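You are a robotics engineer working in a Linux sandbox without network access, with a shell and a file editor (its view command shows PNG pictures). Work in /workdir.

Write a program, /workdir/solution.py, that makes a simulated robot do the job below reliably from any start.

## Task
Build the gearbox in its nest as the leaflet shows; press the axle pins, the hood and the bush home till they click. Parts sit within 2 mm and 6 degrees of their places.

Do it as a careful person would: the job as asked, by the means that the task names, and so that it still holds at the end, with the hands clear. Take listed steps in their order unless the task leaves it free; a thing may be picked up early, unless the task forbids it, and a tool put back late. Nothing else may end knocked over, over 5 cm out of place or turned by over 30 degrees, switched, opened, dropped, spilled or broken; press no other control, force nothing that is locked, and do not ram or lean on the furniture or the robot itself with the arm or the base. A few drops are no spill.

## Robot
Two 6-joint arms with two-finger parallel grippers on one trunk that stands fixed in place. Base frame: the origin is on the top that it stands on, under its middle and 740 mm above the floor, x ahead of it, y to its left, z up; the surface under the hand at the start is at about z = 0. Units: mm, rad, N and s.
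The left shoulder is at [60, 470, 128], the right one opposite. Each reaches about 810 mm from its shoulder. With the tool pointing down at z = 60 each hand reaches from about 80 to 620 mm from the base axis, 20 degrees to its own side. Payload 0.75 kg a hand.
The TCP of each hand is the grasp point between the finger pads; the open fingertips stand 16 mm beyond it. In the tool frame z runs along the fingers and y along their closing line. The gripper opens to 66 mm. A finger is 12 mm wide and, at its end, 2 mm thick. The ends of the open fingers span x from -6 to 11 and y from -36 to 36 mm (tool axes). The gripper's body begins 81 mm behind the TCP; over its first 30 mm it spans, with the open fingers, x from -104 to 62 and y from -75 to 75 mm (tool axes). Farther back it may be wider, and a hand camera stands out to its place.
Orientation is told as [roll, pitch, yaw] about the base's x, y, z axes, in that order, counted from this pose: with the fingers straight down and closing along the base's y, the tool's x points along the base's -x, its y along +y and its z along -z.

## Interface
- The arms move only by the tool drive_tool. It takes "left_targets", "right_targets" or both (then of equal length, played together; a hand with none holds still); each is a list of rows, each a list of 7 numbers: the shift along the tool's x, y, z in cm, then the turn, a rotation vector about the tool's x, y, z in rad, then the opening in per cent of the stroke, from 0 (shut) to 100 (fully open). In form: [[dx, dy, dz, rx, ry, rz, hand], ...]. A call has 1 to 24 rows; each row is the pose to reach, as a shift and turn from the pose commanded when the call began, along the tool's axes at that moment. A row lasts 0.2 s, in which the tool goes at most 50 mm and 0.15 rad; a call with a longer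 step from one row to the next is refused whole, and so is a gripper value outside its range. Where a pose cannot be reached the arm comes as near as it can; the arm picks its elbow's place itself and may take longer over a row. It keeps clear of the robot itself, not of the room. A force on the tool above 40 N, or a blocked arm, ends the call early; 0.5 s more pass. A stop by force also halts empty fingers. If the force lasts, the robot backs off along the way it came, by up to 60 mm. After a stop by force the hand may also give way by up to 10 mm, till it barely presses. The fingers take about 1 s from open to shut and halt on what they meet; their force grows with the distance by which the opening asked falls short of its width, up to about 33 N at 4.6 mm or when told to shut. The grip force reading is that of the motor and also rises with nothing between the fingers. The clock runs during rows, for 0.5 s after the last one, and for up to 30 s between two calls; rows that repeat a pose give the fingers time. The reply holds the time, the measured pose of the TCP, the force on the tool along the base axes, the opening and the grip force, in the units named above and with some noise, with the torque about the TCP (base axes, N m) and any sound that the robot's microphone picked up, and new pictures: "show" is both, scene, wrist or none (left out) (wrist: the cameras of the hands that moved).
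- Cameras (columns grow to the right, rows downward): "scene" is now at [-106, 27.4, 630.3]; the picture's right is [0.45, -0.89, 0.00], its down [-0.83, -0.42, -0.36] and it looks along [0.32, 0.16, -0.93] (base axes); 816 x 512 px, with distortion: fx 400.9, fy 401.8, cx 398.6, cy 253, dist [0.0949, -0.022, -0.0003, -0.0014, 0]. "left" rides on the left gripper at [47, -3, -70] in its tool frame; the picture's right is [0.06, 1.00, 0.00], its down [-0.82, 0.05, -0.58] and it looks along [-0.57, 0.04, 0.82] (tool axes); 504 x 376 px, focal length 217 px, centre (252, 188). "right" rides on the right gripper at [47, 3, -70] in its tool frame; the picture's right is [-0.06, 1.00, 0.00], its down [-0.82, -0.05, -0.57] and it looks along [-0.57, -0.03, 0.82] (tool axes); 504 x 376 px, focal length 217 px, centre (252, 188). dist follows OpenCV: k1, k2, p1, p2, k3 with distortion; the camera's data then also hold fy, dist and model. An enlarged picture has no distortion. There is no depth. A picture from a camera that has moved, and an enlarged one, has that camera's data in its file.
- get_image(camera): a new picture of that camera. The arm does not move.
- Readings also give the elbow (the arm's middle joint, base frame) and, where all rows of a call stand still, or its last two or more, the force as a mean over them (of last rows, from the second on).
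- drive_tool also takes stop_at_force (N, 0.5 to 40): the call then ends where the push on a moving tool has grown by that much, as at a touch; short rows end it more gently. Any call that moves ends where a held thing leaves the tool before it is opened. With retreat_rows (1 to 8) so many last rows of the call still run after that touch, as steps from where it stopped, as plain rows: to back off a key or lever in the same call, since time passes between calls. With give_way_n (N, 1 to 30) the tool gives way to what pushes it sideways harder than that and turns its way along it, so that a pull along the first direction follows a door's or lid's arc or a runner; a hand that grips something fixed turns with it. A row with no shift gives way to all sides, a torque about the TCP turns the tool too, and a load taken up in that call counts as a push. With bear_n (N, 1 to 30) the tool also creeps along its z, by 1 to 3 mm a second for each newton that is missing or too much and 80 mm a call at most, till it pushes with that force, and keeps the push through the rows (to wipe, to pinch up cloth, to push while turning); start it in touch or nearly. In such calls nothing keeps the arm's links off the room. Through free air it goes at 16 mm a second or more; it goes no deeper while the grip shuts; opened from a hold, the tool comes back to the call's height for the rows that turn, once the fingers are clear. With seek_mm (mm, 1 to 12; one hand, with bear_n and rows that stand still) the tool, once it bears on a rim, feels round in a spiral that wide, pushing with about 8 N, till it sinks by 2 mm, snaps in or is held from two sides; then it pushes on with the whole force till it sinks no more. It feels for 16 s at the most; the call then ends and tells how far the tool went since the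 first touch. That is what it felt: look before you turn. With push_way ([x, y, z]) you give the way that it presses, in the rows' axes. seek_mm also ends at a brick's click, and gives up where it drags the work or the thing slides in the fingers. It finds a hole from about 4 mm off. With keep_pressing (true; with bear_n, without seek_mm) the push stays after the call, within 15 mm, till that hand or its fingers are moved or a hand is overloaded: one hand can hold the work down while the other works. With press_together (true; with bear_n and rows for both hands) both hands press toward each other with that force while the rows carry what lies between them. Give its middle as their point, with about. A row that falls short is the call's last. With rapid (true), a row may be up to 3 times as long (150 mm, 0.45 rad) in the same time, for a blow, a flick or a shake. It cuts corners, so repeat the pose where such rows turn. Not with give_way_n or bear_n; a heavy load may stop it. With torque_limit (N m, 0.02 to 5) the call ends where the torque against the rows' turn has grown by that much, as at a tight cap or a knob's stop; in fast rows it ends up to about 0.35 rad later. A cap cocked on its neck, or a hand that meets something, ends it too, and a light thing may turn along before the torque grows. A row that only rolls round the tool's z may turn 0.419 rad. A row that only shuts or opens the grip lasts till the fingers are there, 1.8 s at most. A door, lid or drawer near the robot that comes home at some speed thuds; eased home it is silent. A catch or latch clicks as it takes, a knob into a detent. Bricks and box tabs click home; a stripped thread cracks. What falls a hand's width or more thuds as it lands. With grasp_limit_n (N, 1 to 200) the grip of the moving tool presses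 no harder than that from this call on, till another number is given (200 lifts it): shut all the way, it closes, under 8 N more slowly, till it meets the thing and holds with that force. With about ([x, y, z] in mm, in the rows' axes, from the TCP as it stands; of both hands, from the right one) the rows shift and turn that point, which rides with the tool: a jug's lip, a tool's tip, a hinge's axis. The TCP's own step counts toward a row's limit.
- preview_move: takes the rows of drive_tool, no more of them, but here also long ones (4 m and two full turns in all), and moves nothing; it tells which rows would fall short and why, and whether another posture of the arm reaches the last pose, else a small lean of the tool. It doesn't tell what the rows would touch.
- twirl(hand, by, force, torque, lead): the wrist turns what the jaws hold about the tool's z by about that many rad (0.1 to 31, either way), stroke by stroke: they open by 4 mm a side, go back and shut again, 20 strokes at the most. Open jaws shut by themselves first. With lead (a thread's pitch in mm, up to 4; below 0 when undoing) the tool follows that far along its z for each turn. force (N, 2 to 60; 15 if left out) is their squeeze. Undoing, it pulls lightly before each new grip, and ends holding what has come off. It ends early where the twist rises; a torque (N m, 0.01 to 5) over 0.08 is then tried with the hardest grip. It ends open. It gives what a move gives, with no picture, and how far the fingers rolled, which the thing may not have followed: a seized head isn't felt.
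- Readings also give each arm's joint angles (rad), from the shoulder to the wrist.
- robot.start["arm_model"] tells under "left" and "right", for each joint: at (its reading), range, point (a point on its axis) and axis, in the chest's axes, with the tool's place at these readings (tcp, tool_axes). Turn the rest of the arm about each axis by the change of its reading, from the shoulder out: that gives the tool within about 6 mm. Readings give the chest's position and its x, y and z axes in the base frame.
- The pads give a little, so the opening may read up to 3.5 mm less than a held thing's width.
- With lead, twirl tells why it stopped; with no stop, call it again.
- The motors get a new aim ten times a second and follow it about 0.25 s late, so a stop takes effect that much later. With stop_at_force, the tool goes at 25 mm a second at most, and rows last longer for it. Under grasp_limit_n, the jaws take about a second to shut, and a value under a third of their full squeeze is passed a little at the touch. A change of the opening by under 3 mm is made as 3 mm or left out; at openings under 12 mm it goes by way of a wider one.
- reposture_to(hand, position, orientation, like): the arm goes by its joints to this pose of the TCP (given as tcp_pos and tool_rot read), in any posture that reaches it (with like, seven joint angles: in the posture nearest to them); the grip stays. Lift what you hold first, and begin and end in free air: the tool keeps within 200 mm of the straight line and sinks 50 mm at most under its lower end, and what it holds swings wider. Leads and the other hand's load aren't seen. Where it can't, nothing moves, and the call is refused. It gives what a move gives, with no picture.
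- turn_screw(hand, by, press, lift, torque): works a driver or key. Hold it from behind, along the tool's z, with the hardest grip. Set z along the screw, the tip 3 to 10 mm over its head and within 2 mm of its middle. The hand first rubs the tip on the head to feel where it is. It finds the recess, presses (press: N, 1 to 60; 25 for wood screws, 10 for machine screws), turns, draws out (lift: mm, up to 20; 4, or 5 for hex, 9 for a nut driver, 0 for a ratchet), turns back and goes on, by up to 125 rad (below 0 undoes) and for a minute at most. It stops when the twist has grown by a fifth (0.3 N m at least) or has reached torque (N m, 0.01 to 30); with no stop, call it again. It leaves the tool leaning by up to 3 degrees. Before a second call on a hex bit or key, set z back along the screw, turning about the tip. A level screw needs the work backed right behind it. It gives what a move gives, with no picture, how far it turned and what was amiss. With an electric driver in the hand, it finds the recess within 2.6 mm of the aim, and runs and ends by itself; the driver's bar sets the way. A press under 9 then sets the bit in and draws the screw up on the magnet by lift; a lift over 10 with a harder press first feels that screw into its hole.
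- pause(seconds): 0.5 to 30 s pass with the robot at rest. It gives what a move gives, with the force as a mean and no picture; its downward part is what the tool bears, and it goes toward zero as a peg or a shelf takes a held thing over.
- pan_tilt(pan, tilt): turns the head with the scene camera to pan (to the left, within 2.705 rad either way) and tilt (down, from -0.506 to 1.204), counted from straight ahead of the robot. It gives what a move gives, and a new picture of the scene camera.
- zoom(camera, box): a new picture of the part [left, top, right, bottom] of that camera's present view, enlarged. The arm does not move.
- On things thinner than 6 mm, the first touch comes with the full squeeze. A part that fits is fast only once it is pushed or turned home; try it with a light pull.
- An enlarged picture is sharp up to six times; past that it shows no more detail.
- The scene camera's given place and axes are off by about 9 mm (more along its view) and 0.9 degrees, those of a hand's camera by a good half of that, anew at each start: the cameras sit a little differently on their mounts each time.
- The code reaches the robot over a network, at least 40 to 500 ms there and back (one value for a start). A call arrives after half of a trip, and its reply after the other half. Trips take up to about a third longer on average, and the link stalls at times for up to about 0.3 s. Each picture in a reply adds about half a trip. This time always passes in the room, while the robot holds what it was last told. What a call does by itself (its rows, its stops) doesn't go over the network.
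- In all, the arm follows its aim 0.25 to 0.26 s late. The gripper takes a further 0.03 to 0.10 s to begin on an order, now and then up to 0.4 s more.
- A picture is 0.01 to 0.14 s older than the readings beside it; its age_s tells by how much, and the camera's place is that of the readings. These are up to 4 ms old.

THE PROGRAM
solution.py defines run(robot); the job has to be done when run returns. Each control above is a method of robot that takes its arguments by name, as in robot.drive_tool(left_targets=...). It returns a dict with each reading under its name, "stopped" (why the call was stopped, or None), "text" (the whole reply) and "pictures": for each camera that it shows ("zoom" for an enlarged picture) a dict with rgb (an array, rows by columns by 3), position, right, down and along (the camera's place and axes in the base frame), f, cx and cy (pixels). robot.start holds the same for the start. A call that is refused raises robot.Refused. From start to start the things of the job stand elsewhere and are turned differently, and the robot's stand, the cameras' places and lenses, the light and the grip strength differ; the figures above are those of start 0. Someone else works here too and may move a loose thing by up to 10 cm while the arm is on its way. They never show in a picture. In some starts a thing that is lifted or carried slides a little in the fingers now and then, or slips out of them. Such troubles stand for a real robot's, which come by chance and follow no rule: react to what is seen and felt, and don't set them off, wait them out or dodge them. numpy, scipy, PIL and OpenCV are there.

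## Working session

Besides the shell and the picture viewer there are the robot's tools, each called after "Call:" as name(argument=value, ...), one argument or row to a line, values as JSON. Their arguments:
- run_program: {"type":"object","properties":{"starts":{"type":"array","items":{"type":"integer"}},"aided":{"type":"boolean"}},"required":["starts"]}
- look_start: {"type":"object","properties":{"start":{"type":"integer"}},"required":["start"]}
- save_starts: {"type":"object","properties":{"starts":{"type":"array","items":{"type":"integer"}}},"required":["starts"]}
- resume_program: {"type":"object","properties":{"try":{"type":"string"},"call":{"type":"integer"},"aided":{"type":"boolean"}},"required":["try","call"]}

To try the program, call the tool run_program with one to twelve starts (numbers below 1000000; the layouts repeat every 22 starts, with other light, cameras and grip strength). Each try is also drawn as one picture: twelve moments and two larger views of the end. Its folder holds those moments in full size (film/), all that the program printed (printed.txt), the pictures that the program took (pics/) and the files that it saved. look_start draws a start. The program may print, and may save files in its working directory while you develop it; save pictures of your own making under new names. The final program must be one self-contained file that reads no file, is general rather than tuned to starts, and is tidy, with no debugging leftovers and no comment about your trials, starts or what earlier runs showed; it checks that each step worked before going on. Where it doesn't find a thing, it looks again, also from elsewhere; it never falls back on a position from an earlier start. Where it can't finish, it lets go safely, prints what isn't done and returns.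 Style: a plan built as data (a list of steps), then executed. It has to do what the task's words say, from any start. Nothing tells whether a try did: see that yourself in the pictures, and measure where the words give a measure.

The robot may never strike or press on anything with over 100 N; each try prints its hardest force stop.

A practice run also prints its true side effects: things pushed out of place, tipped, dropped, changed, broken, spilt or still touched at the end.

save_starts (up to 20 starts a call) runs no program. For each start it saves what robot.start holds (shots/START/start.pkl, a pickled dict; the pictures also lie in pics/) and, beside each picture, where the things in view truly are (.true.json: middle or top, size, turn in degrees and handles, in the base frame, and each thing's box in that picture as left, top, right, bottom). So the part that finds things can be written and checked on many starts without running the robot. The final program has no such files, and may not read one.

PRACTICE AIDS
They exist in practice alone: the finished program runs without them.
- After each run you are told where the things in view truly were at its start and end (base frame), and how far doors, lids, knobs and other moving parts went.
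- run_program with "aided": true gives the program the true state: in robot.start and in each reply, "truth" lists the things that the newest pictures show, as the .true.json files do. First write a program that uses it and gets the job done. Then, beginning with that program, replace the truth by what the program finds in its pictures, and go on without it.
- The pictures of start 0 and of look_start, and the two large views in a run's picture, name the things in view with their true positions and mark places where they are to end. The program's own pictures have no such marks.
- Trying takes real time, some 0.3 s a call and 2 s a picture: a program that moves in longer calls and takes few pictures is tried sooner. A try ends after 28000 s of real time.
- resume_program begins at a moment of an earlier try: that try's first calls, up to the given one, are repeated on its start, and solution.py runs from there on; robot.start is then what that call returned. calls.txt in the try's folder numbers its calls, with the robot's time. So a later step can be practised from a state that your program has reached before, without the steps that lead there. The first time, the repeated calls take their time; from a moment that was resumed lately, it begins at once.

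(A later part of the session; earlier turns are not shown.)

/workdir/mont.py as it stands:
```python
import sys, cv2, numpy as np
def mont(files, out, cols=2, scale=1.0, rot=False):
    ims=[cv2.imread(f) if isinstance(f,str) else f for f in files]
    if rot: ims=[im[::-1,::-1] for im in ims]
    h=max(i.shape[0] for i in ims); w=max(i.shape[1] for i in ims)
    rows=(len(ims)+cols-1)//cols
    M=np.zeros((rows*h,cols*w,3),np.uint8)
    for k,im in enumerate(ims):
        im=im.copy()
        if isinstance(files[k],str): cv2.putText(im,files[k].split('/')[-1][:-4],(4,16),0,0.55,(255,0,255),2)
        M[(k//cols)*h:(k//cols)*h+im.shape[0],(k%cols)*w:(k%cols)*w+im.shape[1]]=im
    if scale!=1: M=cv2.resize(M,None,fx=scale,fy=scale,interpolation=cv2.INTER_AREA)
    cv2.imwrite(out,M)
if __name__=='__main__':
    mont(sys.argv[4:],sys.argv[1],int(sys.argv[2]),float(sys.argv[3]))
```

Call:
run_program(
  starts=[3],
)

```text
start 3: the program ran to its end; ended at 239 s after 217 calls; force stops 0; side effects: none; picture: runs/010_start3/film.png
truly, at the start (base frame, mm): gear housing middle [64.0, -153.0, 20.0], turned -16.0 degrees; white gear middle [179.0, 237.0, 18.0], turned 89.0 degrees; yellow gear middle [180.0, 297.0, 18.0], turned 89.0 degrees; red gear middle [179.0, 177.0, 18.0], turned 89.0 degrees; output gear middle [235.0, 41.0, 10.0], turned -130.0 degrees; worm motor middle [265.0, -186.0, 8.0], turned -15.0 degrees; motor driver board middle [179.0, -360.0, 7.0], turned 15.0 degrees; gearbox hood middle [-48.0, 186.0, 10.0], turned 37.0 degrees; output bush middle [306.0, -284.0, 6.0], turned -47.0 degrees; gear parts board middle [134.0, 237.0, 9.0], turned 89.0 degrees; housing parts board middle [100.0, -220.0, 6.0], turned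 85.0 degrees
truly, at the end (base frame, mm): gear housing middle [64.0, -153.0, 20.0], turned -16.0 degrees; white gear middle [179.0, 237.0, 18.0], turned 89.0 degrees; yellow gear middle [180.0, 297.0, 18.0], turned 89.0 degrees; red gear middle [179.0, 177.0, 18.0], turned 89.0 degrees; output gear middle [235.0, 41.0, 10.0], turned -130.0 degrees; motor driver board middle [179.0, -360.0, 7.0], turned 15.0 degrees; axle pin middle [99.0, 167.0, 17.0], turned 89.0 degrees; axle pin middle [99.0, 202.0, 17.0], turned 89.0 degrees; axle pin middle [99.0, 237.0, 17.0], turned 89.0 degrees; gearbox hood middle [-48.0, 186.0, 10.0], turned 37.0 degrees; gear parts board middle [134.0, 237.0, 9.0], turned 89.0 degrees; housing parts board middle [100.0, -220.0, 6.0], turned 85.0 degrees; gearbox leaflet middle [-173.0, -152.0, 133.0], turned 88.0 degrees
```

```bash
cd /workdir; d=$(ls -d runs/* | tail -1); echo $d; cat $d/out.txt | sed 's/  */ /g'
```

```text
runs/010_start3
view True True [-0.22 -0.9 -1.53 -0.13 -0.04 -0.03]
view True True [ 0.16 -0.05 1.17 0.13 0.1 0.03]
view True True [-0.2 -0.11 0.77 -0.21 -0.16 0.06]
view True True [0.85 2.83 3.19 0.23 0.1 0.09]
view True True [ 0.3 -0.44 -2.49 0.06 -0.13 -0.04]
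view True True [-0.82 0.12 -0.18 -0.03 -0.05 0.11]
view True True [-2.27 2.93 1.6 -0.03 0.02 0.41]
view True True [-0.95 -0.98 -0.83 -0.09 0.42 -0.1 ]
view True True [ 0.4 0.14 1.7 0.41 -0.14 -0.16]
view True True [ 0.72 0.66 1.29 -0.14 -0.21 -0.05]
line [-1.29 -1.75 1.48 0.21 -0.05 0.02]
 [-0.12 -1.03 3.25 0.21 -0.39 0.15] [-0. -0. 7. 6. -6. -0.]
 [ 0.03 2.04 5.24 0.78 -0.42 -0.31] [-0. -1. 9. -1. 2. -8.]
 [ 0.27 1.51 0.23 0.39 -0.45 0.32] [ 0. -9. -1. 1. 4. 11.]
 [-0.13 -0.96 -0.16 -0.19 -0.39 0.04] [-0. 1. -3. 0. -8. -5.]
 [ 0.17 -0.31 -1.46 -0.02 -0.39 0.03] [ 1. -2. -2. -0. 6. 1.]
 [-0.03 -1.19 -0.06 -0.31 -0.39 0.04] [-0. 1. 3. 1. -9. -1.]
 [-0.17 0.46 -0.35 0.21 -0.27 0.03] [ 1. 1. -2. -3. 10. 2.]
 [ 0.14 -0.2 -0.75 -0.02 -0.28 0.15] [ 1. -1. 1. 1. -3. 2.]
 rest [ 0.35 -0.42 -1.75 -0.08 -0.28 0.03] [ 1.72 21.06 8.34 3.25 6.06 2.33]
line [ 2.41 -2.28 -3.41 -0.45 0.24 -0.49]
 [ 1.6 -0.21 -0.61 -0.14 0.24 0.27] [-2. 0. 9. -1. -4. 11.]
 [ 0.56 0.06 -0.64 -0.09 -0.1 0.15] [-5. 1. -1. 6. 2. -8.]
 [ 0.09 0.34 -0.73 -0.16 0.08 -0.19] [ 0. -2. 3. -3. -3. -5.]
 [-0.22 -0.44 0.18 -0.44 0.13 -0.06] [-0. 0. 3. -0. -8. 2.]
 [-0.28 1.66 1.85 -0.04 -0.15 -0.06] [-2. 0. 5. 4. 2. -4.]
 [-0.77 0.79 0.35 -0.22 -0.15 -0.12] [-1. -1. -4. 0. 2. -2.]
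 [-1.26 0.45 -0.05 -0.33 -0.15 0.05] [-1. -0. -1. 0. -1. 2.]
 [-1.26 -0.2 -0.65 -0.5 -0.16 0.05] [-0. -1. -1. 0. -1. -0.]
 rest [-1.28 -0.54 -1.54 -0.61 -0.04 0.05] [ 3.42 20.94 8.85 2.75 6.47 2.71]
line [-0.74 -1.29 -3.55 -0.44 -0.06 0.13]
 [-0.97 -0.61 -2.38 -0.09 -0.39 0.02] [-3. 4. -3. 5. 6. -6.]
 [-1.54 -0.08 -0.53 -0.1 0.24 0.02] [ 3. -1. 8. -11. -8. 7.]
 [ 0.39 0.79 -0.67 0.08 -0.27 0.14] [-0. -1. 1. 9. 4. -1.]
 [-0.35 -1.68 -0.95 -0.49 -0.05 0.15] [ 0. 1. -2. -3. -9. 1.]
 [-0.04 0.02 -0.66 -0.15 -0.16 0.08] [-0. -1. 3. 1. 4. -2.]
 rest [ 0.13 0.02 -1.25 -0.15 -0.05 0.02] [ 3.68 21.76 8.55 2.4 4.96 2.68]
line [ 0.67 0.1 -2.69 -0.18 -0.01 0.01]
 [-0.06 -0.07 0.53 -0.12 0.11 0.02] [-0. 5. 3. -2. -7. 0.]
 rest [-0.16 0.15 0.03 -0.01 0.11 0.01] [ 3.64 22.02 8.68 2.53 4.28 2.56]
line [ 2.36 1.4 0.74 0.1 -0.05 -0.08]
 [-0.74 0.3 -0.59 -0.14 0.74 -0.09] [ -0. -1. -3. -14. -2. 4.]
 [-0.07 -0.03 -0.71 -0.25 0.51 -0.03] [-0. -0. 0. 4. -1. -1.]
 rest [-0.17 -0.02 -0.81 -0.19 0.51 0.03] [ 4.4 22.14 7.67 2.4 4.07 2.96]
line [-0.44 -0.75 2.03 0.15 0.13 -0.07]
 [ 0.76 -0.04 -1.6 0.22 -0.16 0.32] [ 0. -6. -3. 5. 10. 5.]
 [ 0.22 -0.58 -1.89 0.09 -0.05 0.04] [-0. -0. -1. -2. -1. -5.]
 [-0.63 -1.47 -1.77 -0.2 0.12 -0.07] [-0. -1. 1. -2. -6. -2.]
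 [-0.53 -0.95 -0.88 -0.14 0.07 -0.07] [-0. 0. 3. 1. -2. -0.]
 [-0.54 -0.22 -0.18 -0.03 0.07 -0.07] [-0. -0. 3. -0. -1. 0.]
 [ 0.02 -0.22 -0.4 -0.02 -0.16 -0.07] [-1. -0. -1. 4. 1. -2.]
 rest [-0.08 -0.12 -0.4 -0.02 -0.16 -0.07] [ 4.43 23.19 8.95 2.85 4.06 2.58]
line [-0.08 0.76 2.86 0.21 0.12 0.02]
 [ 0.42 -0.6 -0.15 0.1 -0.17 -0.11] [ -1. 0. -11. 5. 9. -5.]
 [-0.02 -0.17 -0.34 0.21 -0.06 -0.11] [ 0. -0. -0. -2. 2. 1.]
 rest [-0.31 -0.18 -0.54 0.21 -0.06 0. ] [ 4.35 23.35 9.68 2.41 4.56 2.21]
line [-2.27 0.77 -0.06 0.09 -0.01 0.15]
 [ 0.54 0.24 -0.16 0.1 0.05 -0.02] [ 6. 1. -1. -1. 1. 3.]
 [ 0.43 -0.64 -0.25 -0.19 0.1 -0.01] [ 0. -1. 1. -0. -5. 0.]
 [-0.1 -0.74 -0.24 -0.19 0.22 -0.13] [-0. 0. -1. -2. -0. -2.]
 [-0.22 0.11 0.56 -0.02 0.22 -0.13] [-0. 0. 3. -0. 0. -0.]
 rest [-0.32 0.2 0.45 -0.02 0.22 -0.13] [ 3.62 23.44 9.73 2.52 5.32 2.37]
line [-1.15 0.66 0.6 0.18 0.13 -0.11]
 [-0.06 0.54 0.38 0.08 -0.16 0.24] [-0. -1. 1. 6. -1. 4.]
 [-0.27 -0.25 0.48 -0.21 -0.16 -0.1 ] [-0. -1. 2. 1. -6. -7.]
 [ 0.28 0.07 0.56 -0.15 -0.33 0.13] [-0. -0. 1. 3. 1. 3.]
 rest [ 0.26 0.51 0.47 -0.03 -0.28 0.13] [ 3.49 23.36 9.73 2.89 5.44 2. ]
line [-0.62 2.4 1.07 0.38 0.01 -0.23]
 [ 0.9 0.16 1.15 -0.18 -0.29 0.3 ] [ 1. 0. -0. 7. -9. 8.]
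 [ 0.47 -0.14 -1.34 -0.13 -0.18 0. ] [ 0. -1. -7. -2. 9. -4.]
 [ 0.02 -0.89 -1.32 -0.31 0.05 0. ] [ 1. 0. -0. -4. -3. 2.]
 [-0.28 -0.89 -0.52 -0.31 0.05 0. ] [-1. 1. 1. -0. -2. -1.]
 [-0.19 -0.69 -0.62 -0.31 0.05 0.01] [ 0. -1. 1. -0. -0. 0.]
 [-0.81 0.48 -1.32 -0.02 0.11 -0.01] [-1. -1. -1. -2. 7. -1.]
 [-0.28 -0.49 -0.53 -0.31 -0.01 0.01] [ 0. 0. 2. 3. -7. -0.]
 [ 0.24 -0.38 -0.23 -0.3 -0.07 0.12] [ 1. -0. 1. 1. -1. 2.]
 rest [ 0.04 -0.19 -0.33 -0.3 -0.07 0.12] [ 3.63 23.11 10.14 2.91 5.5 2.07]
line [-1.79 1.11 0.26 0.09 0.01 0.14]
 [ 0.43 0.81 0.22 -0.02 -0.44 -0.08] [ 1. -1. 1. 9. -1. -6.]
 [ 0.24 -0.38 0.12 -0.31 -0.45 -0.07] [-0. 0. -1. 1. -4. -1.]
 [ 0.11 1.34 0.02 0.09 -0.39 -0.02] [ 0. -1. 1. -2. 6. 2.]
 [-0.53 -0.83 -0.16 -0.49 -0.16 -0.07] [ 0. -0. -0. -3. -10. 0.]
 [ 0.93 -0.89 -0.47 -0.42 -0.34 0.04] [ 2. 0. -2. 3. 3. 3.]
 [ 1.24 0.85 -0.05 -0.03 -0.05 -0.14] [ 3. -1. 3. -6. 4. 2.]
 [ 0.22 -0.42 -0.41 -0.32 0.46 -0.19] [ 2. -0. -1. -9. -5. 4.]
 [ 0.31 -0.38 -0.4 -0.2 0.52 -0.09] [ 1. 1. -2. -1. 3. 3.]
 rest [ 0.61 -0.28 -0.6 -0.2 0.52 -0.09] [ 3.32 23.26 9.98 2.66 4.38 2.33]
line [ 1.2 0.67 -0.55 0.19 -0.06 -0.26]
 [ 0.03 -1.38 -0.62 -0.32 0.33 -0.02] [ 1. 0. -1. -6. -9. 6.]
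 [-0.31 0.86 -0.71 0.19 0.4 -0.03] [-0. -1. 2. -2. 8. 0.]
 [ 0.57 0.43 -1.04 0.08 0.11 0.09] [-0. -0. -1. 5. -0. 0.]
 [ 0.41 0.72 1.77 -0.04 0.23 -0.24] [ 0. 0. 9. -2. -12. -5.]
 [ 0.23 0.41 0.17 -0.03 0.22 0.1 ] [-0. -0. -5. 0. 5. 5.]
 [ 0.12 0.01 -0.22 -0.03 0.34 0.09] [ 1. 1. -3. -2. 2. 1.]
 rest [ 0.34 -0.64 -0.82 -0.2 0.28 0.09] [ 3.38 23.28 9.39 2.5 3.51 2.35]
line [-1.14 -1.39 1.98 -0.12 -0. 0.15]
 [-0.3 -0.41 -2.84 -0.13 -0.17 -0.09] [ 0. -9. -1. 3. 10. -5.]
 [ 0.58 -0.01 -0.65 -0.24 -0.17 -0.08] [ 2. -1. 9. 0. -10. 2.]
 [ 0.58 -0.21 -0.75 -0.24 -0.17 -0.14] [ 0. 1. -1. -0. 1. -1.]
 [ 0.58 -0.21 -0.85 -0.24 -0.17 -0.14] [ 0. -0. -0. 0. 0. -0.]
 [-0.91 -0.13 1.69 0.05 0.23 0.14] [ 0. 6. -2. -8. 0. 8.]
 [ 0.59 -0.13 1.26 -0.01 -0.17 -0.08] [-0. -1. 1. 7. 0. -6.]
 [-0.54 -1.91 -1.71 -0.18 0.11 0.02] [ 0. 1. -11. -5. 7. 3.]
 [-0.17 0.94 0.78 0.28 0.06 0.02] [ 0. -1. 11. -0. -2. 0.]
 rest [0.03 0.83 0.47 0.22 0.06 0.02] [ 3.61 22.17 8.39 2.62 3.27 2.14]
line [ 0.47 0.77 0.32 -0.01 -0.01 -0.01]
 [ 0.47 0.77 0.32 -0.01 -0.01 -0.01] [0. 0. 0. 0. 0. 0.]
 [ 0.04 -0.66 1.23 -0.47 0.1 0.01] [ -0. -0. 3. -1. -11. 0.]
 [ 0.12 1.27 1.13 -0.01 0.1 -0. ] [ 0. -1. 1. -1. 8. 0.]
 [-0.08 -0.12 -1.16 -0.3 0.21 -0.01] [ 0. -1. -6. -1. 2. 1.]
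 [-0.6 0.45 -0.75 -0.01 0.27 -0.02] [-0. 2. -3. -2. 5. -0.]
 [ 0.17 -0.93 -2.06 -0.3 0.1 -0.01] [ 0. -0. -4. 4. -0. -1.]
 [-0.09 0.12 0.94 -0.18 0.22 -0. ] [ 0. 1. 9. -2. -8. 1.]
 [-0.01 -0.51 -0.45 -0.3 0.33 -0.12] [ 1. -1. -3. -2. 2. -1.]
 rest [ 0.19 -0.3 -0.25 -0.3 0.33 -0.12] [ 3.66 21.98 8.52 3. 3.08 2.2 ]
```

```bash
cd /workdir && ls && ls src exp runs && wc -l src/*.py exp/*.py dev.py && cat src/a_geom.py
```

```text
dev.py
exp
mont.py
pics
runs
shots
solution.py
src
start0
v
exp:
armerr.py
base.py
cal3.py
devlog.py
e1.py
e2.py
e3.py
e4.py
fing.py
fing2.py
fing3.py
kin.py
look.py
look2.py
nest.pkl
nest.py
plot.py

runs:
002_start1
004_start3
005_start3
006_start3
007_start3
008_start3
009_start3
010_start3

src:
a_geom.py
b_fit.py
c_models.py
d_arm.py
  237 src/a_geom.py
  166 src/b_fit.py
   18 src/c_models.py
  174 src/d_arm.py
   35 exp/armerr.py
   48 exp/base.py
    1 exp/cal3.py
   19 exp/devlog.py
   18 exp/e1.py
   28 exp/e2.py
   27 exp/e3.py
   23 exp/e4.py
   22 exp/fing.py
   30 exp/fing2.py
   22 exp/fing3.py
   24 exp/kin.py
   26 exp/look.py
   20 exp/look2.py
   40 exp/nest.py
   19 exp/plot.py
   69 dev.py
 1066 total
import math

import cv2
import numpy as np
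from scipy.spatial.transform import Rotation

# ---------------------------------------------------------------- rigid poses

UP = np.array([0.0, 0.0, 1.0])
TOOL_DOWN = np.diag([-1.0, 1.0, -1.0])


def turn(vector):
    return cv2.Rodrigues(np.asarray(vector, float).reshape(3, 1))[0]


def turn_of(matrix):
    return Rotation.from_matrix(matrix).as_rotvec()


def pose(place=(0, 0, 0), rot=None):
    out = np.eye(4)
    out[:3, 3] = place
    if rot is not None:
        out[:3, :3] = rot
    return out


def flat_pose(x, y, z, yaw=0.0):
    return pose((x, y, z), turn((0, 0, yaw)))


def inv(t):
    return pose(-t[:3, :3].T @ t[:3, 3], t[:3, :3].T)


def carry(t, points):
    return np.asarray(points, float) @ t[:3, :3].T + t[:3, 3]


def nudged(t, step):
    """The pose shifted by step[:3] and turned about its own origin by step[3:], both in the outer axes."""
    return pose(t[:3, 3] + step[:3], turn(step[3:]) @ t[:3, :3])


def gap(a, b):
    """The step that nudges b onto a."""
    return np.r_[a[:3, 3] - b[:3, 3], turn_of(a[:3, :3] @ b[:3, :3].T)]


def yaw_of(t):
    return math.atan2(t[1, 0], t[0, 0])


def tilt_of(t):
    return math.acos(min(1.0, max(-1.0, t[2, 2])))


def wrap(angle):
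    return (angle + math.pi) % (2 * math.pi) - math.pi


def norm(v):
    return float(np.linalg.norm(v))


def unit(v):
    return v / np.maximum(np.linalg.norm(v, axis=-1, keepdims=True), 1e-12)


def spread(*sigmas):
    """Information matrix of independent errors."""
    return np.diag(1.0 / np.square(np.array(sigmas, float)))


# ---------------------------------------------------------------- shapes


def circle(r, x=0.0, y=0.0, sides=24, phase=0.0):
    a = phase + np.arange(sides) * 2 * math.pi / sides
    return np.c_[x + r * np.cos(a), y + r * np.sin(a)]


def oblong(length, width, r=0.0, x=0.0, y=0.0, steps=4):
    corners = [(1, 1), (-1, 1), (-1, -1), (1, -1)]
    if r == 0:
        return np.array([(x + i * length / 2, y + j * width / 2) for i, j in corners])
    out = []
    for k, (i, j) in enumerate(corners):
        for a in (k + np.linspace(0, 1, steps + 1)) * math.pi / 2:
            out.append((x + i * (length / 2 - r) + r * math.cos(a), y + j * (width / 2 - r) + r * math.sin(a)))
    return np.array(out)


class Shape:
    """Four-sided faces that hide things, and the edges between them that a picture can show."""

    def __init__(self):
        self.quads, self.colours, self.rows = [], [], []

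    def loft(self, levels, colour, place=None, ends=(True, True), mute=(), edges=True, crease=0.6):
        """A skin over outlines [(outline, z), ...] that run up the outside, over the top and down any inside."""
        rings = [np.c_[o, np.full(len(o), z)] if z is not None else np.asarray(o, float) for o, z in levels]
        first = int(ends[0])
        if ends[0]:
            rings.insert(0, np.tile(rings[0].mean(0), (len(rings[0]), 1)))
        if ends[1]:
            rings.append(np.tile(rings[-1].mean(0), (len(rings[0]), 1)))
        rings = np.array(rings if place is None else [carry(place, r) for r in rings])
        ahead = np.roll(rings, -1, 1)
        quads = np.stack([rings[:-1], ahead[:-1], ahead[1:], rings[1:]], 2)
        normals = unit(np.cross(quads[:, :, 2] - quads[:, :, 0], quads[:, :, 3] - quads[:, :, 1]))
        self.quads.append(quads.reshape(-1, 4, 3))
        self.colours += [colour] * (quads.shape[0] * quads.shape[1])
        if not edges:
            return self
        for k in range(first, first + len(levels)):
            if k - first not in mute:
                below, above = normals[max(k - 1, 0)], normals[min(k, len(normals) - 1)]
                self._edges(rings[k], ahead[k], below, above, np.ones(len(below)))
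        for k in range(first, first + len(levels) - 1):
            before = np.roll(normals[k], 1, 0)
            self._edges(rings[k], rings[k + 1], before, normals[k], (before * normals[k]).sum(1) < crease)
        return self

    def lathe(self, profile, colour, x=0.0, y=0.0, sides=24, **more):
        return self.loft([(circle(r, x, y, sides), z) for r, z in profile], colour, **more)

    def block(self, xs, ys, zs, colour, **more):
        outline = oblong(xs[1] - xs[0], ys[1] - ys[0], 0, sum(xs) / 2, sum(ys) / 2)
        return self.loft([(outline, zs[0]), (outline, zs[1])], colour, **more)

    def decal(self, outline, z, colour):
        return self.loft([(outline, z + 0.02)], colour, ends=(False, True))

    def _edges(self, a, b, n1, n2, sharp):
        self.rows.append(np.c_[a, b, n1, n2, sharp])

    def done(self):
        self.quads = np.concatenate(self.quads)
        self.colours = np.array(self.colours, float)
        rows = np.concatenate(self.rows) if self.rows else np.zeros((0, 13))
        self.a, self.b, self.n1, self.n2, self.sharp = rows[:, :3], rows[:, 3:6], rows[:, 6:9], rows[:, 9:12], rows[:, 12] > 0
        self.normals = unit(np.cross(self.quads[:, 2] - self.quads[:, 0], self.quads[:, 3] - self.quads[:, 1]))
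        corners = self.quads.reshape(-1, 3)
        self.low, self.high = corners.min(0), corners.max(0)
        self.middle = (self.low + self.high) / 2
        self.radius = float(np.linalg.norm(corners - self.middle, axis=1).max())
        return self

    def hits(self, eye, points):
        """For rays from eye to points: the share of the way at which the first face is met, and that face."""
        height = ((self.quads[:, 0] - eye) * self.normals).sum(1)
        front = np.flatnonzero(height < -1e-6)
        share, face = np.full(len(points), np.inf), np.full(len(points), -1)
        rays = points - eye
        to_middle = self.middle - eye
        along = unit(rays) @ to_middle
        near = np.flatnonzero(to_middle @ to_middle - along ** 2 < self.radius ** 2)
        if len(front) == 0 or len(near) == 0:
            return share, face
        q = self.quads[front] - eye
        walls = np.cross(np.roll(q, -1, 1), q).astype(np.float32)
        rays32 = rays[near].astype(np.float32)
        inside = rays32 @ walls[:, 0].T >= 0
        for k in (1, 2, 3):
            inside &= rays32 @ walls[:, k].T >= 0
        i, j = np.nonzero(inside)
        t = height[front[j]] / np.minimum((rays[near[i]] * self.normals[front[j]]).sum(1), -1e-9)
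        order = np.argsort(-t)
        share[near[i[order]]] = t[order]
        face[near[i[order]]] = front[j[order]]
        return share, face

    def hides(self, eye, points, slack=0.25):
        share = self.hits(eye, points)[0]
        return share < 1 - slack / np.linalg.norm(points - eye, axis=1)


# ---------------------------------------------------------------- pictures


class View:
    """A pinhole picture; frame is the camera's pose (x right, y down, z along)."""

    def __init__(self, picture):
        self.rgb = np.ascontiguousarray(picture["rgb"])
        self.f, self.cx, self.cy = float(picture["f"]), float(picture["cx"]), float(picture["cy"])
        self.height, self.width = self.rgb.shape[:2]
        self.lens = None
        if picture.get("dist") is not None and np.any(picture["dist"]):
            matrix = np.array([[self.f, 0, self.cx - 0.5], [0, picture.get("fy", self.f), self.cy - 0.5], [0, 0, 1]])
            plain = np.array([[self.f, 0, self.cx - 0.5], [0, self.f, self.cy - 0.5], [0, 0, 1]])
            self.lens = (matrix, np.array(picture["dist"], float))
            self.rgb = cv2.undistort(self.rgb, *self.lens, None, plain)
        axes = np.array([picture["right"], picture["down"], picture["along"]], float).T
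        self.read = pose(picture["position"], Rotation.from_matrix(axes).as_matrix())
        self.frame = self.read
        self.covers = []
        self.memo = {}

    def project(self, points):
        """Pixels (array indices) and depths of points."""
        c = carry(inv(self.frame), points)
        z = np.maximum(c[..., 2], 1e-3)
        return np.stack([self.cx - 0.5 + self.f * c[..., 0] / z, self.cy - 0.5 + self.f * c[..., 1] / z], -1), c[..., 2]

    def rays(self, pixels):
        pixels = np.asarray(pixels, float)
        x, y = (pixels[..., 0] + 0.5 - self.cx) / self.f, (pixels[..., 1] + 0.5 - self.cy) / self.f
        return np.stack([x, y, np.ones_like(x)], -1) @ self.frame[:3, :3].T

    def on_level(self, pixels, z):
        rays = self.rays(pixels)
        return self.frame[:3, 3] + rays * ((z - self.frame[2, 3]) / rays[..., 2:])

    def inside(self, pixels, margin=2):
        u, v = pixels[..., 0], pixels[..., 1]
        return (u > margin) & (v > margin) & (u < self.width - 1 - margin) & (v < self.height - 1 - margin)

    def sample(self, pixels, blur=0):
        if blur not in self.memo:
            image = self.rgb.astype(np.float32)
            self.memo[blur] = cv2.GaussianBlur(image, (0, 0), blur) if blur else image
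        grid = np.asarray(pixels, np.float32).reshape(len(pixels), -1, 2)
        out = cv2.remap(self.memo[blur], grid, None, cv2.INTER_LINEAR, borderMode=cv2.BORDER_REPLICATE)
        return out.reshape(pixels.shape[:-1] + (3,))

    def clear(self, points, others=()):
        """Which points lie in the picture with nothing known in front of them."""
        pixels, depth = self.project(points)
        ok = (depth > 5) & self.inside(pixels)
        for shape, where in list(self.covers) + list(others):
            if ok.any():
                back = inv(where)
                ok[ok] = ~shape.hides(carry(back, self.frame[:3, 3]), carry(back, points[ok]))
        return ok
```

```bash
cd /workdir && cat src/b_fit.py src/c_models.py
```

```text
# ---------------------------------------------------------------- fitting shapes to pictures


def edge_points(shape, where, view, pitch=5.0, others=(), most=500):
    """Points along the shape's edges that the view should show: (edge, share along it)."""
    eye = carry(inv(where), view.frame[:3, 3])
    sight = unit(eye - (shape.a + shape.b) / 2)
    f1, f2 = (sight * shape.n1).sum(1) > 0.02, (sight * shape.n2).sum(1) > 0.02
    edges = np.flatnonzero((f1 ^ f2) | (shape.sharp & f1 & f2))
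    (pa, da), (pb, db) = view.project(carry(where, shape.a[edges])), view.project(carry(where, shape.b[edges]))
    size = np.array([view.width, view.height])
    shown = (np.minimum(da, db) > 5) & (np.maximum(pa, pb) > 0).all(1) & (np.minimum(pa, pb) < size).all(1)
    edges, lengths = edges[shown], np.minimum(np.linalg.norm(pa - pb, axis=1)[shown], 3000.0)
    if len(edges) == 0:
        return edges, np.zeros(0)
    ends = np.cumsum(lengths)
    marks = np.arange(pitch / 2, ends[-1], pitch)
    k = np.searchsorted(ends, marks)
    edge, share = edges[k], 1 - (ends[k] - marks) / lengths[k]
    points = shape.a[edge] + share[:, None] * (shape.b[edge] - shape.a[edge])
    keep = np.flatnonzero(view.inside(view.project(carry(where, points))[0]))
    keep = keep[np.linspace(0, len(keep) - 1, min(len(keep), 2 * most)).astype(int)]
    keep = keep[view.clear(carry(where, points[keep]), [(shape, where)] + list(others))]
    keep = keep[np.linspace(0, len(keep) - 1, min(len(keep), most)).astype(int)]
    return edge[keep], share[keep]


class Probe:
    """Brightness and colour steps found across the expected edges of a shape in one view."""

    def __init__(self, shape, where, view, reach, others=(), pitch=4.0, most=500):
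        self.view = view
        self.edge, self.share = edge_points(shape, where, view, pitch, others, most)
        self.count = len(self.edge)
        if self.count == 0:
            return
        run = shape.b[self.edge] - shape.a[self.edge]
        self.points = shape.a[self.edge] + self.share[:, None] * run
        self.pixels = view.project(carry(where, self.points))[0]
        along = unit(view.project(carry(where, self.points + 0.05 * unit(run)))[0] - self.pixels)
        self.across = np.c_[-along[:, 1], along[:, 0]]
        step = max(1.0, reach / 16)
        offsets = np.arange(-int(reach / step) - 4, int(reach / step) + 5) * step
        side = np.arange(-2, 3) * (1.5 if view.f > 600 else 1.0) * step
        grid = (self.pixels[:, None, None] + offsets[None, :, None, None] * self.across[:, None, None]
                + side[None, None, :, None] * along[:, None, None])
        profile = view.sample(grid, 0 if step < 1.5 else round(step * 0.6, 1)).mean(2)
        slope = (profile[:, 3:-1] - profile[:, 1:-3]) * 0.3 + (profile[:, 4:] - profile[:, :-4]) * 0.1
        slope = np.sqrt(np.square(slope).mean(2))
        level = cv2.blur(profile.mean(2), (5, 1))[:, 2:-2]
        left, mid, right = slope[:, :-2], slope[:, 1:-1], slope[:, 2:]
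        floor = 0.5 + 0.012 * level[:, 1:-1] + 1.5 * np.percentile(slope, 25)
        weight = np.where((mid > left) & (mid >= right), 1 / (1 + (floor / np.maximum(mid, 1e-6)) ** 3), 0)
        offset = offsets[3:-3] + step * 0.5 * (left - right) / np.minimum(left - 2 * mid + right, -1e-6)
        best = np.argsort(-weight, 1)[:, :8]
        self.weight, self.offset = np.take_along_axis(weight, best, 1), np.take_along_axis(offset, best, 1)
        self.offset[self.weight == 0] = 1e3

    def match(self, where, sigma):
        """Weights, misses in pixels and their derivatives by a nudge of the pose."""
        view = self.view
        points = carry(where, self.points)
        pixels, depth = view.project(points)
        miss = self.offset - ((pixels - self.pixels) * self.across).sum(1)[:, None]
        like = self.weight * np.exp(-0.5 * np.square(miss / sigma))
        total = like.sum(1)
        mean = (like * miss).sum(1) / np.maximum(total, 1e-9)
        centred = (pixels + 0.5 - [view.cx, view.cy]) / view.f
        by_point = np.c_[self.across, -(self.across * centred).sum(1)] * (view.f / np.maximum(depth, 5))[:, None]
        by_point = by_point @ view.frame[:3, :3].T
        return total / (total + 0.15), mean, np.c_[by_point, np.cross(points - where[:3, 3], by_point)], like.max(1)


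class Fit:
    def __init__(self, where, score=0.0, count=0, info=None):
        self.pose, self.score, self.count = where, score, count
        self.info = np.zeros((6, 6)) if info is None else info


def refine(shape, start, views, prior, reach=3.0, others=(), anchor=None, most=500):
    """The pose near start that best lays the shape's edges on the views; reach is how far off they may be, in mm."""
    where, anchor = start, start if anchor is None else anchor
    scales = [v.f / max(norm(carry(start, shape.middle) - v.frame[:3, 3]), 40.0) for v in views]
    finest = [1.0 if v.f > 600 else 0.7 for v in views]
    width, fit = reach / 2, Fit(start)
    while True:
        last = all(width * s <= 1.3 * f for s, f in zip(scales, finest))
        probes = [Probe(shape, where, v, max(3 * width * s, 4), others, most=most) for v, s in zip(views, scales)]
        if sum(p.count for p in probes) < 8:
            return Fit(where)
        for shrink in (1.0, 1.0, 0.8, 0.8, 0.6, 0.6, 0.5):
            info, push, score = np.zeros((6, 6)), np.zeros(6), 0.0
            for probe, scale, fine in zip(probes, scales, finest):
                if probe.count:
                    sigma = max(width * scale * shrink, fine)
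                    weight, miss, jac, best = probe.match(where, sigma)
                    weight = weight / sigma ** 2 / max(2.0, probe.count / 60)
                    info += jac.T @ (jac * weight[:, None])
                    push += jac.T @ (weight * miss)
                    score += best.sum()
            where = nudged(where, np.linalg.solve(info + prior, push + prior @ gap(anchor, where)))
        count = sum(p.count for p in probes)
        fit = Fit(where, score / count, count, info)
        if last:
            return fit
        width *= 0.42


def edge_maps(view, slack):
    """For eight directions, how near each pixel is to an edge of that direction; with the maps' scale."""
    key = ("edges", round(slack))
    if key not in view.memo:
        scale = min(1.0, 3.0 / max(key[1], 1))
        image = cv2.resize(view.rgb.astype(np.float32), None, fx=max(scale, 0.5), fy=max(scale, 0.5), interpolation=cv2.INTER_AREA)
        image = cv2.GaussianBlur(image, (0, 0), 0.9)
        gx, gy = cv2.Sobel(image, cv2.CV_32F, 1, 0, scale=0.125), cv2.Sobel(image, cv2.CV_32F, 0, 1, scale=0.125)
        xx, yy, xy = (gx * gx).mean(2), (gy * gy).mean(2), (gx * gy).mean(2)
        size, angle = np.sqrt(xx + yy), 0.5 * np.arctan2(2 * xy, xx - yy)
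        floor = 0.6 + 0.025 * image.mean(2) + 2 * np.percentile(size, 25)
        strength = size ** 2 / (size ** 2 + floor ** 2)
        wide = max(1, round(key[1] * max(scale, 0.5)))
        kernel = cv2.getStructuringElement(cv2.MORPH_ELLIPSE, (2 * wide - 1, 2 * wide - 1))
        maps = [cv2.dilate(strength * np.cos(angle - k * math.pi / 8) ** 16, kernel) for k in range(8)]
        maps = np.array([cv2.GaussianBlur(m, (0, 0), 0.6 * wide) for m in maps])
        maps -= 0.5 * maps.mean(0)
        view.memo[key] = (np.pad(maps, ((0, 0), (1, 1), (1, 1))), max(scale, 0.5))
    return view.memo[key]


def sweep(shape, starts, shifts, view, slack, keep=3):
    """The best few of all the poses in starts, each moved by each of the shifts; slack in pixels."""
    maps, scale = edge_maps(view, slack)
    found = []
    for start in starts:
        edge, share = edge_points(shape, start, view, most=160)
        if len(edge) < 8:
            continue
        run = (shape.b[edge] - shape.a[edge]) @ start[:3, :3].T
        points = carry(start, shape.a[edge]) + share[:, None] * run
        along = view.project(points + 0.05 * unit(run))[0] - view.project(points)[0]
        way = np.round(np.arctan2(along[:, 0], -along[:, 1]) * 8 / math.pi).astype(int) % 8
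        pixels = (view.project(points[None] + shifts[:, None])[0] + 0.5) * scale + 1
        u = np.clip(pixels[..., 0], 0, maps.shape[2] - 1).astype(int)
        v = np.clip(pixels[..., 1], 0, maps.shape[1] - 1).astype(int)
        score = maps[way, v, u].mean(1)
        for _ in range(keep):
            k = int(np.argmax(score))
            found.append((float(score[k]), nudged(start, np.r_[shifts[k], 0, 0, 0])))
            score[np.abs(pixels[:, ::20] - pixels[k, ::20]).max((1, 2)) < 2.5 * slack * scale] = -1
    found.sort(key=lambda item: -item[0])
    return [where for _, where in found[:keep]]


def lattice(axes, reaches, steps):
    """Shifts along the given axes, out to each reach in the given steps."""
    ticks = [np.arange(-round(r / s), round(r / s) + 1) * s for r, s in zip(reaches, steps)]
    return np.stack(np.meshgrid(*ticks), -1).reshape(-1, len(ticks)) @ np.asarray(axes, float)


def sight_axes(view, point):
    """Two axes across the line of sight to a point, and one along it."""
    along = unit(point - view.frame[:3, 3])
    right = unit(np.cross(view.frame[:3, 1], along))
    return np.array([right, np.cross(along, right), along])


# ---------------------------------------------------------------- the things of the job

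BLACK, GREY, WHITE, BLUE = (35, 35, 38), (150, 150, 155), (225, 225, 218), (45, 90, 165)
YELLOW, RED, BRASS, GREEN = (215, 185, 45), (170, 35, 35), (135, 90, 25), (15, 75, 35)
NAVY, STEEL = (25, 65, 125), (105, 115, 115)


def finger_shape(opening, length=35.0):
    """Both fingers in the grip frame: the tool's axes, with the origin midway between the fingertips."""
    shape = Shape()
    inner = opening / 2 - 0.1
    tip = np.array([(5, inner + 1.6, 0), (-5, inner + 1.6, 0), (-5, inner, 0), (5, inner, 0)])
    root = tip + length * np.array([(0.19, 0.46, -1), (-0.343, 0.46, -1), (-0.343, 0.095, -1), (0.19, 0.104, -1)])
    for side in (1, -1):
        shape.loft([((o * [1, side, 1])[::side], None) for o in (root, tip)], BLACK, mute=(0,), crease=0.9)
    return shape.done()
```

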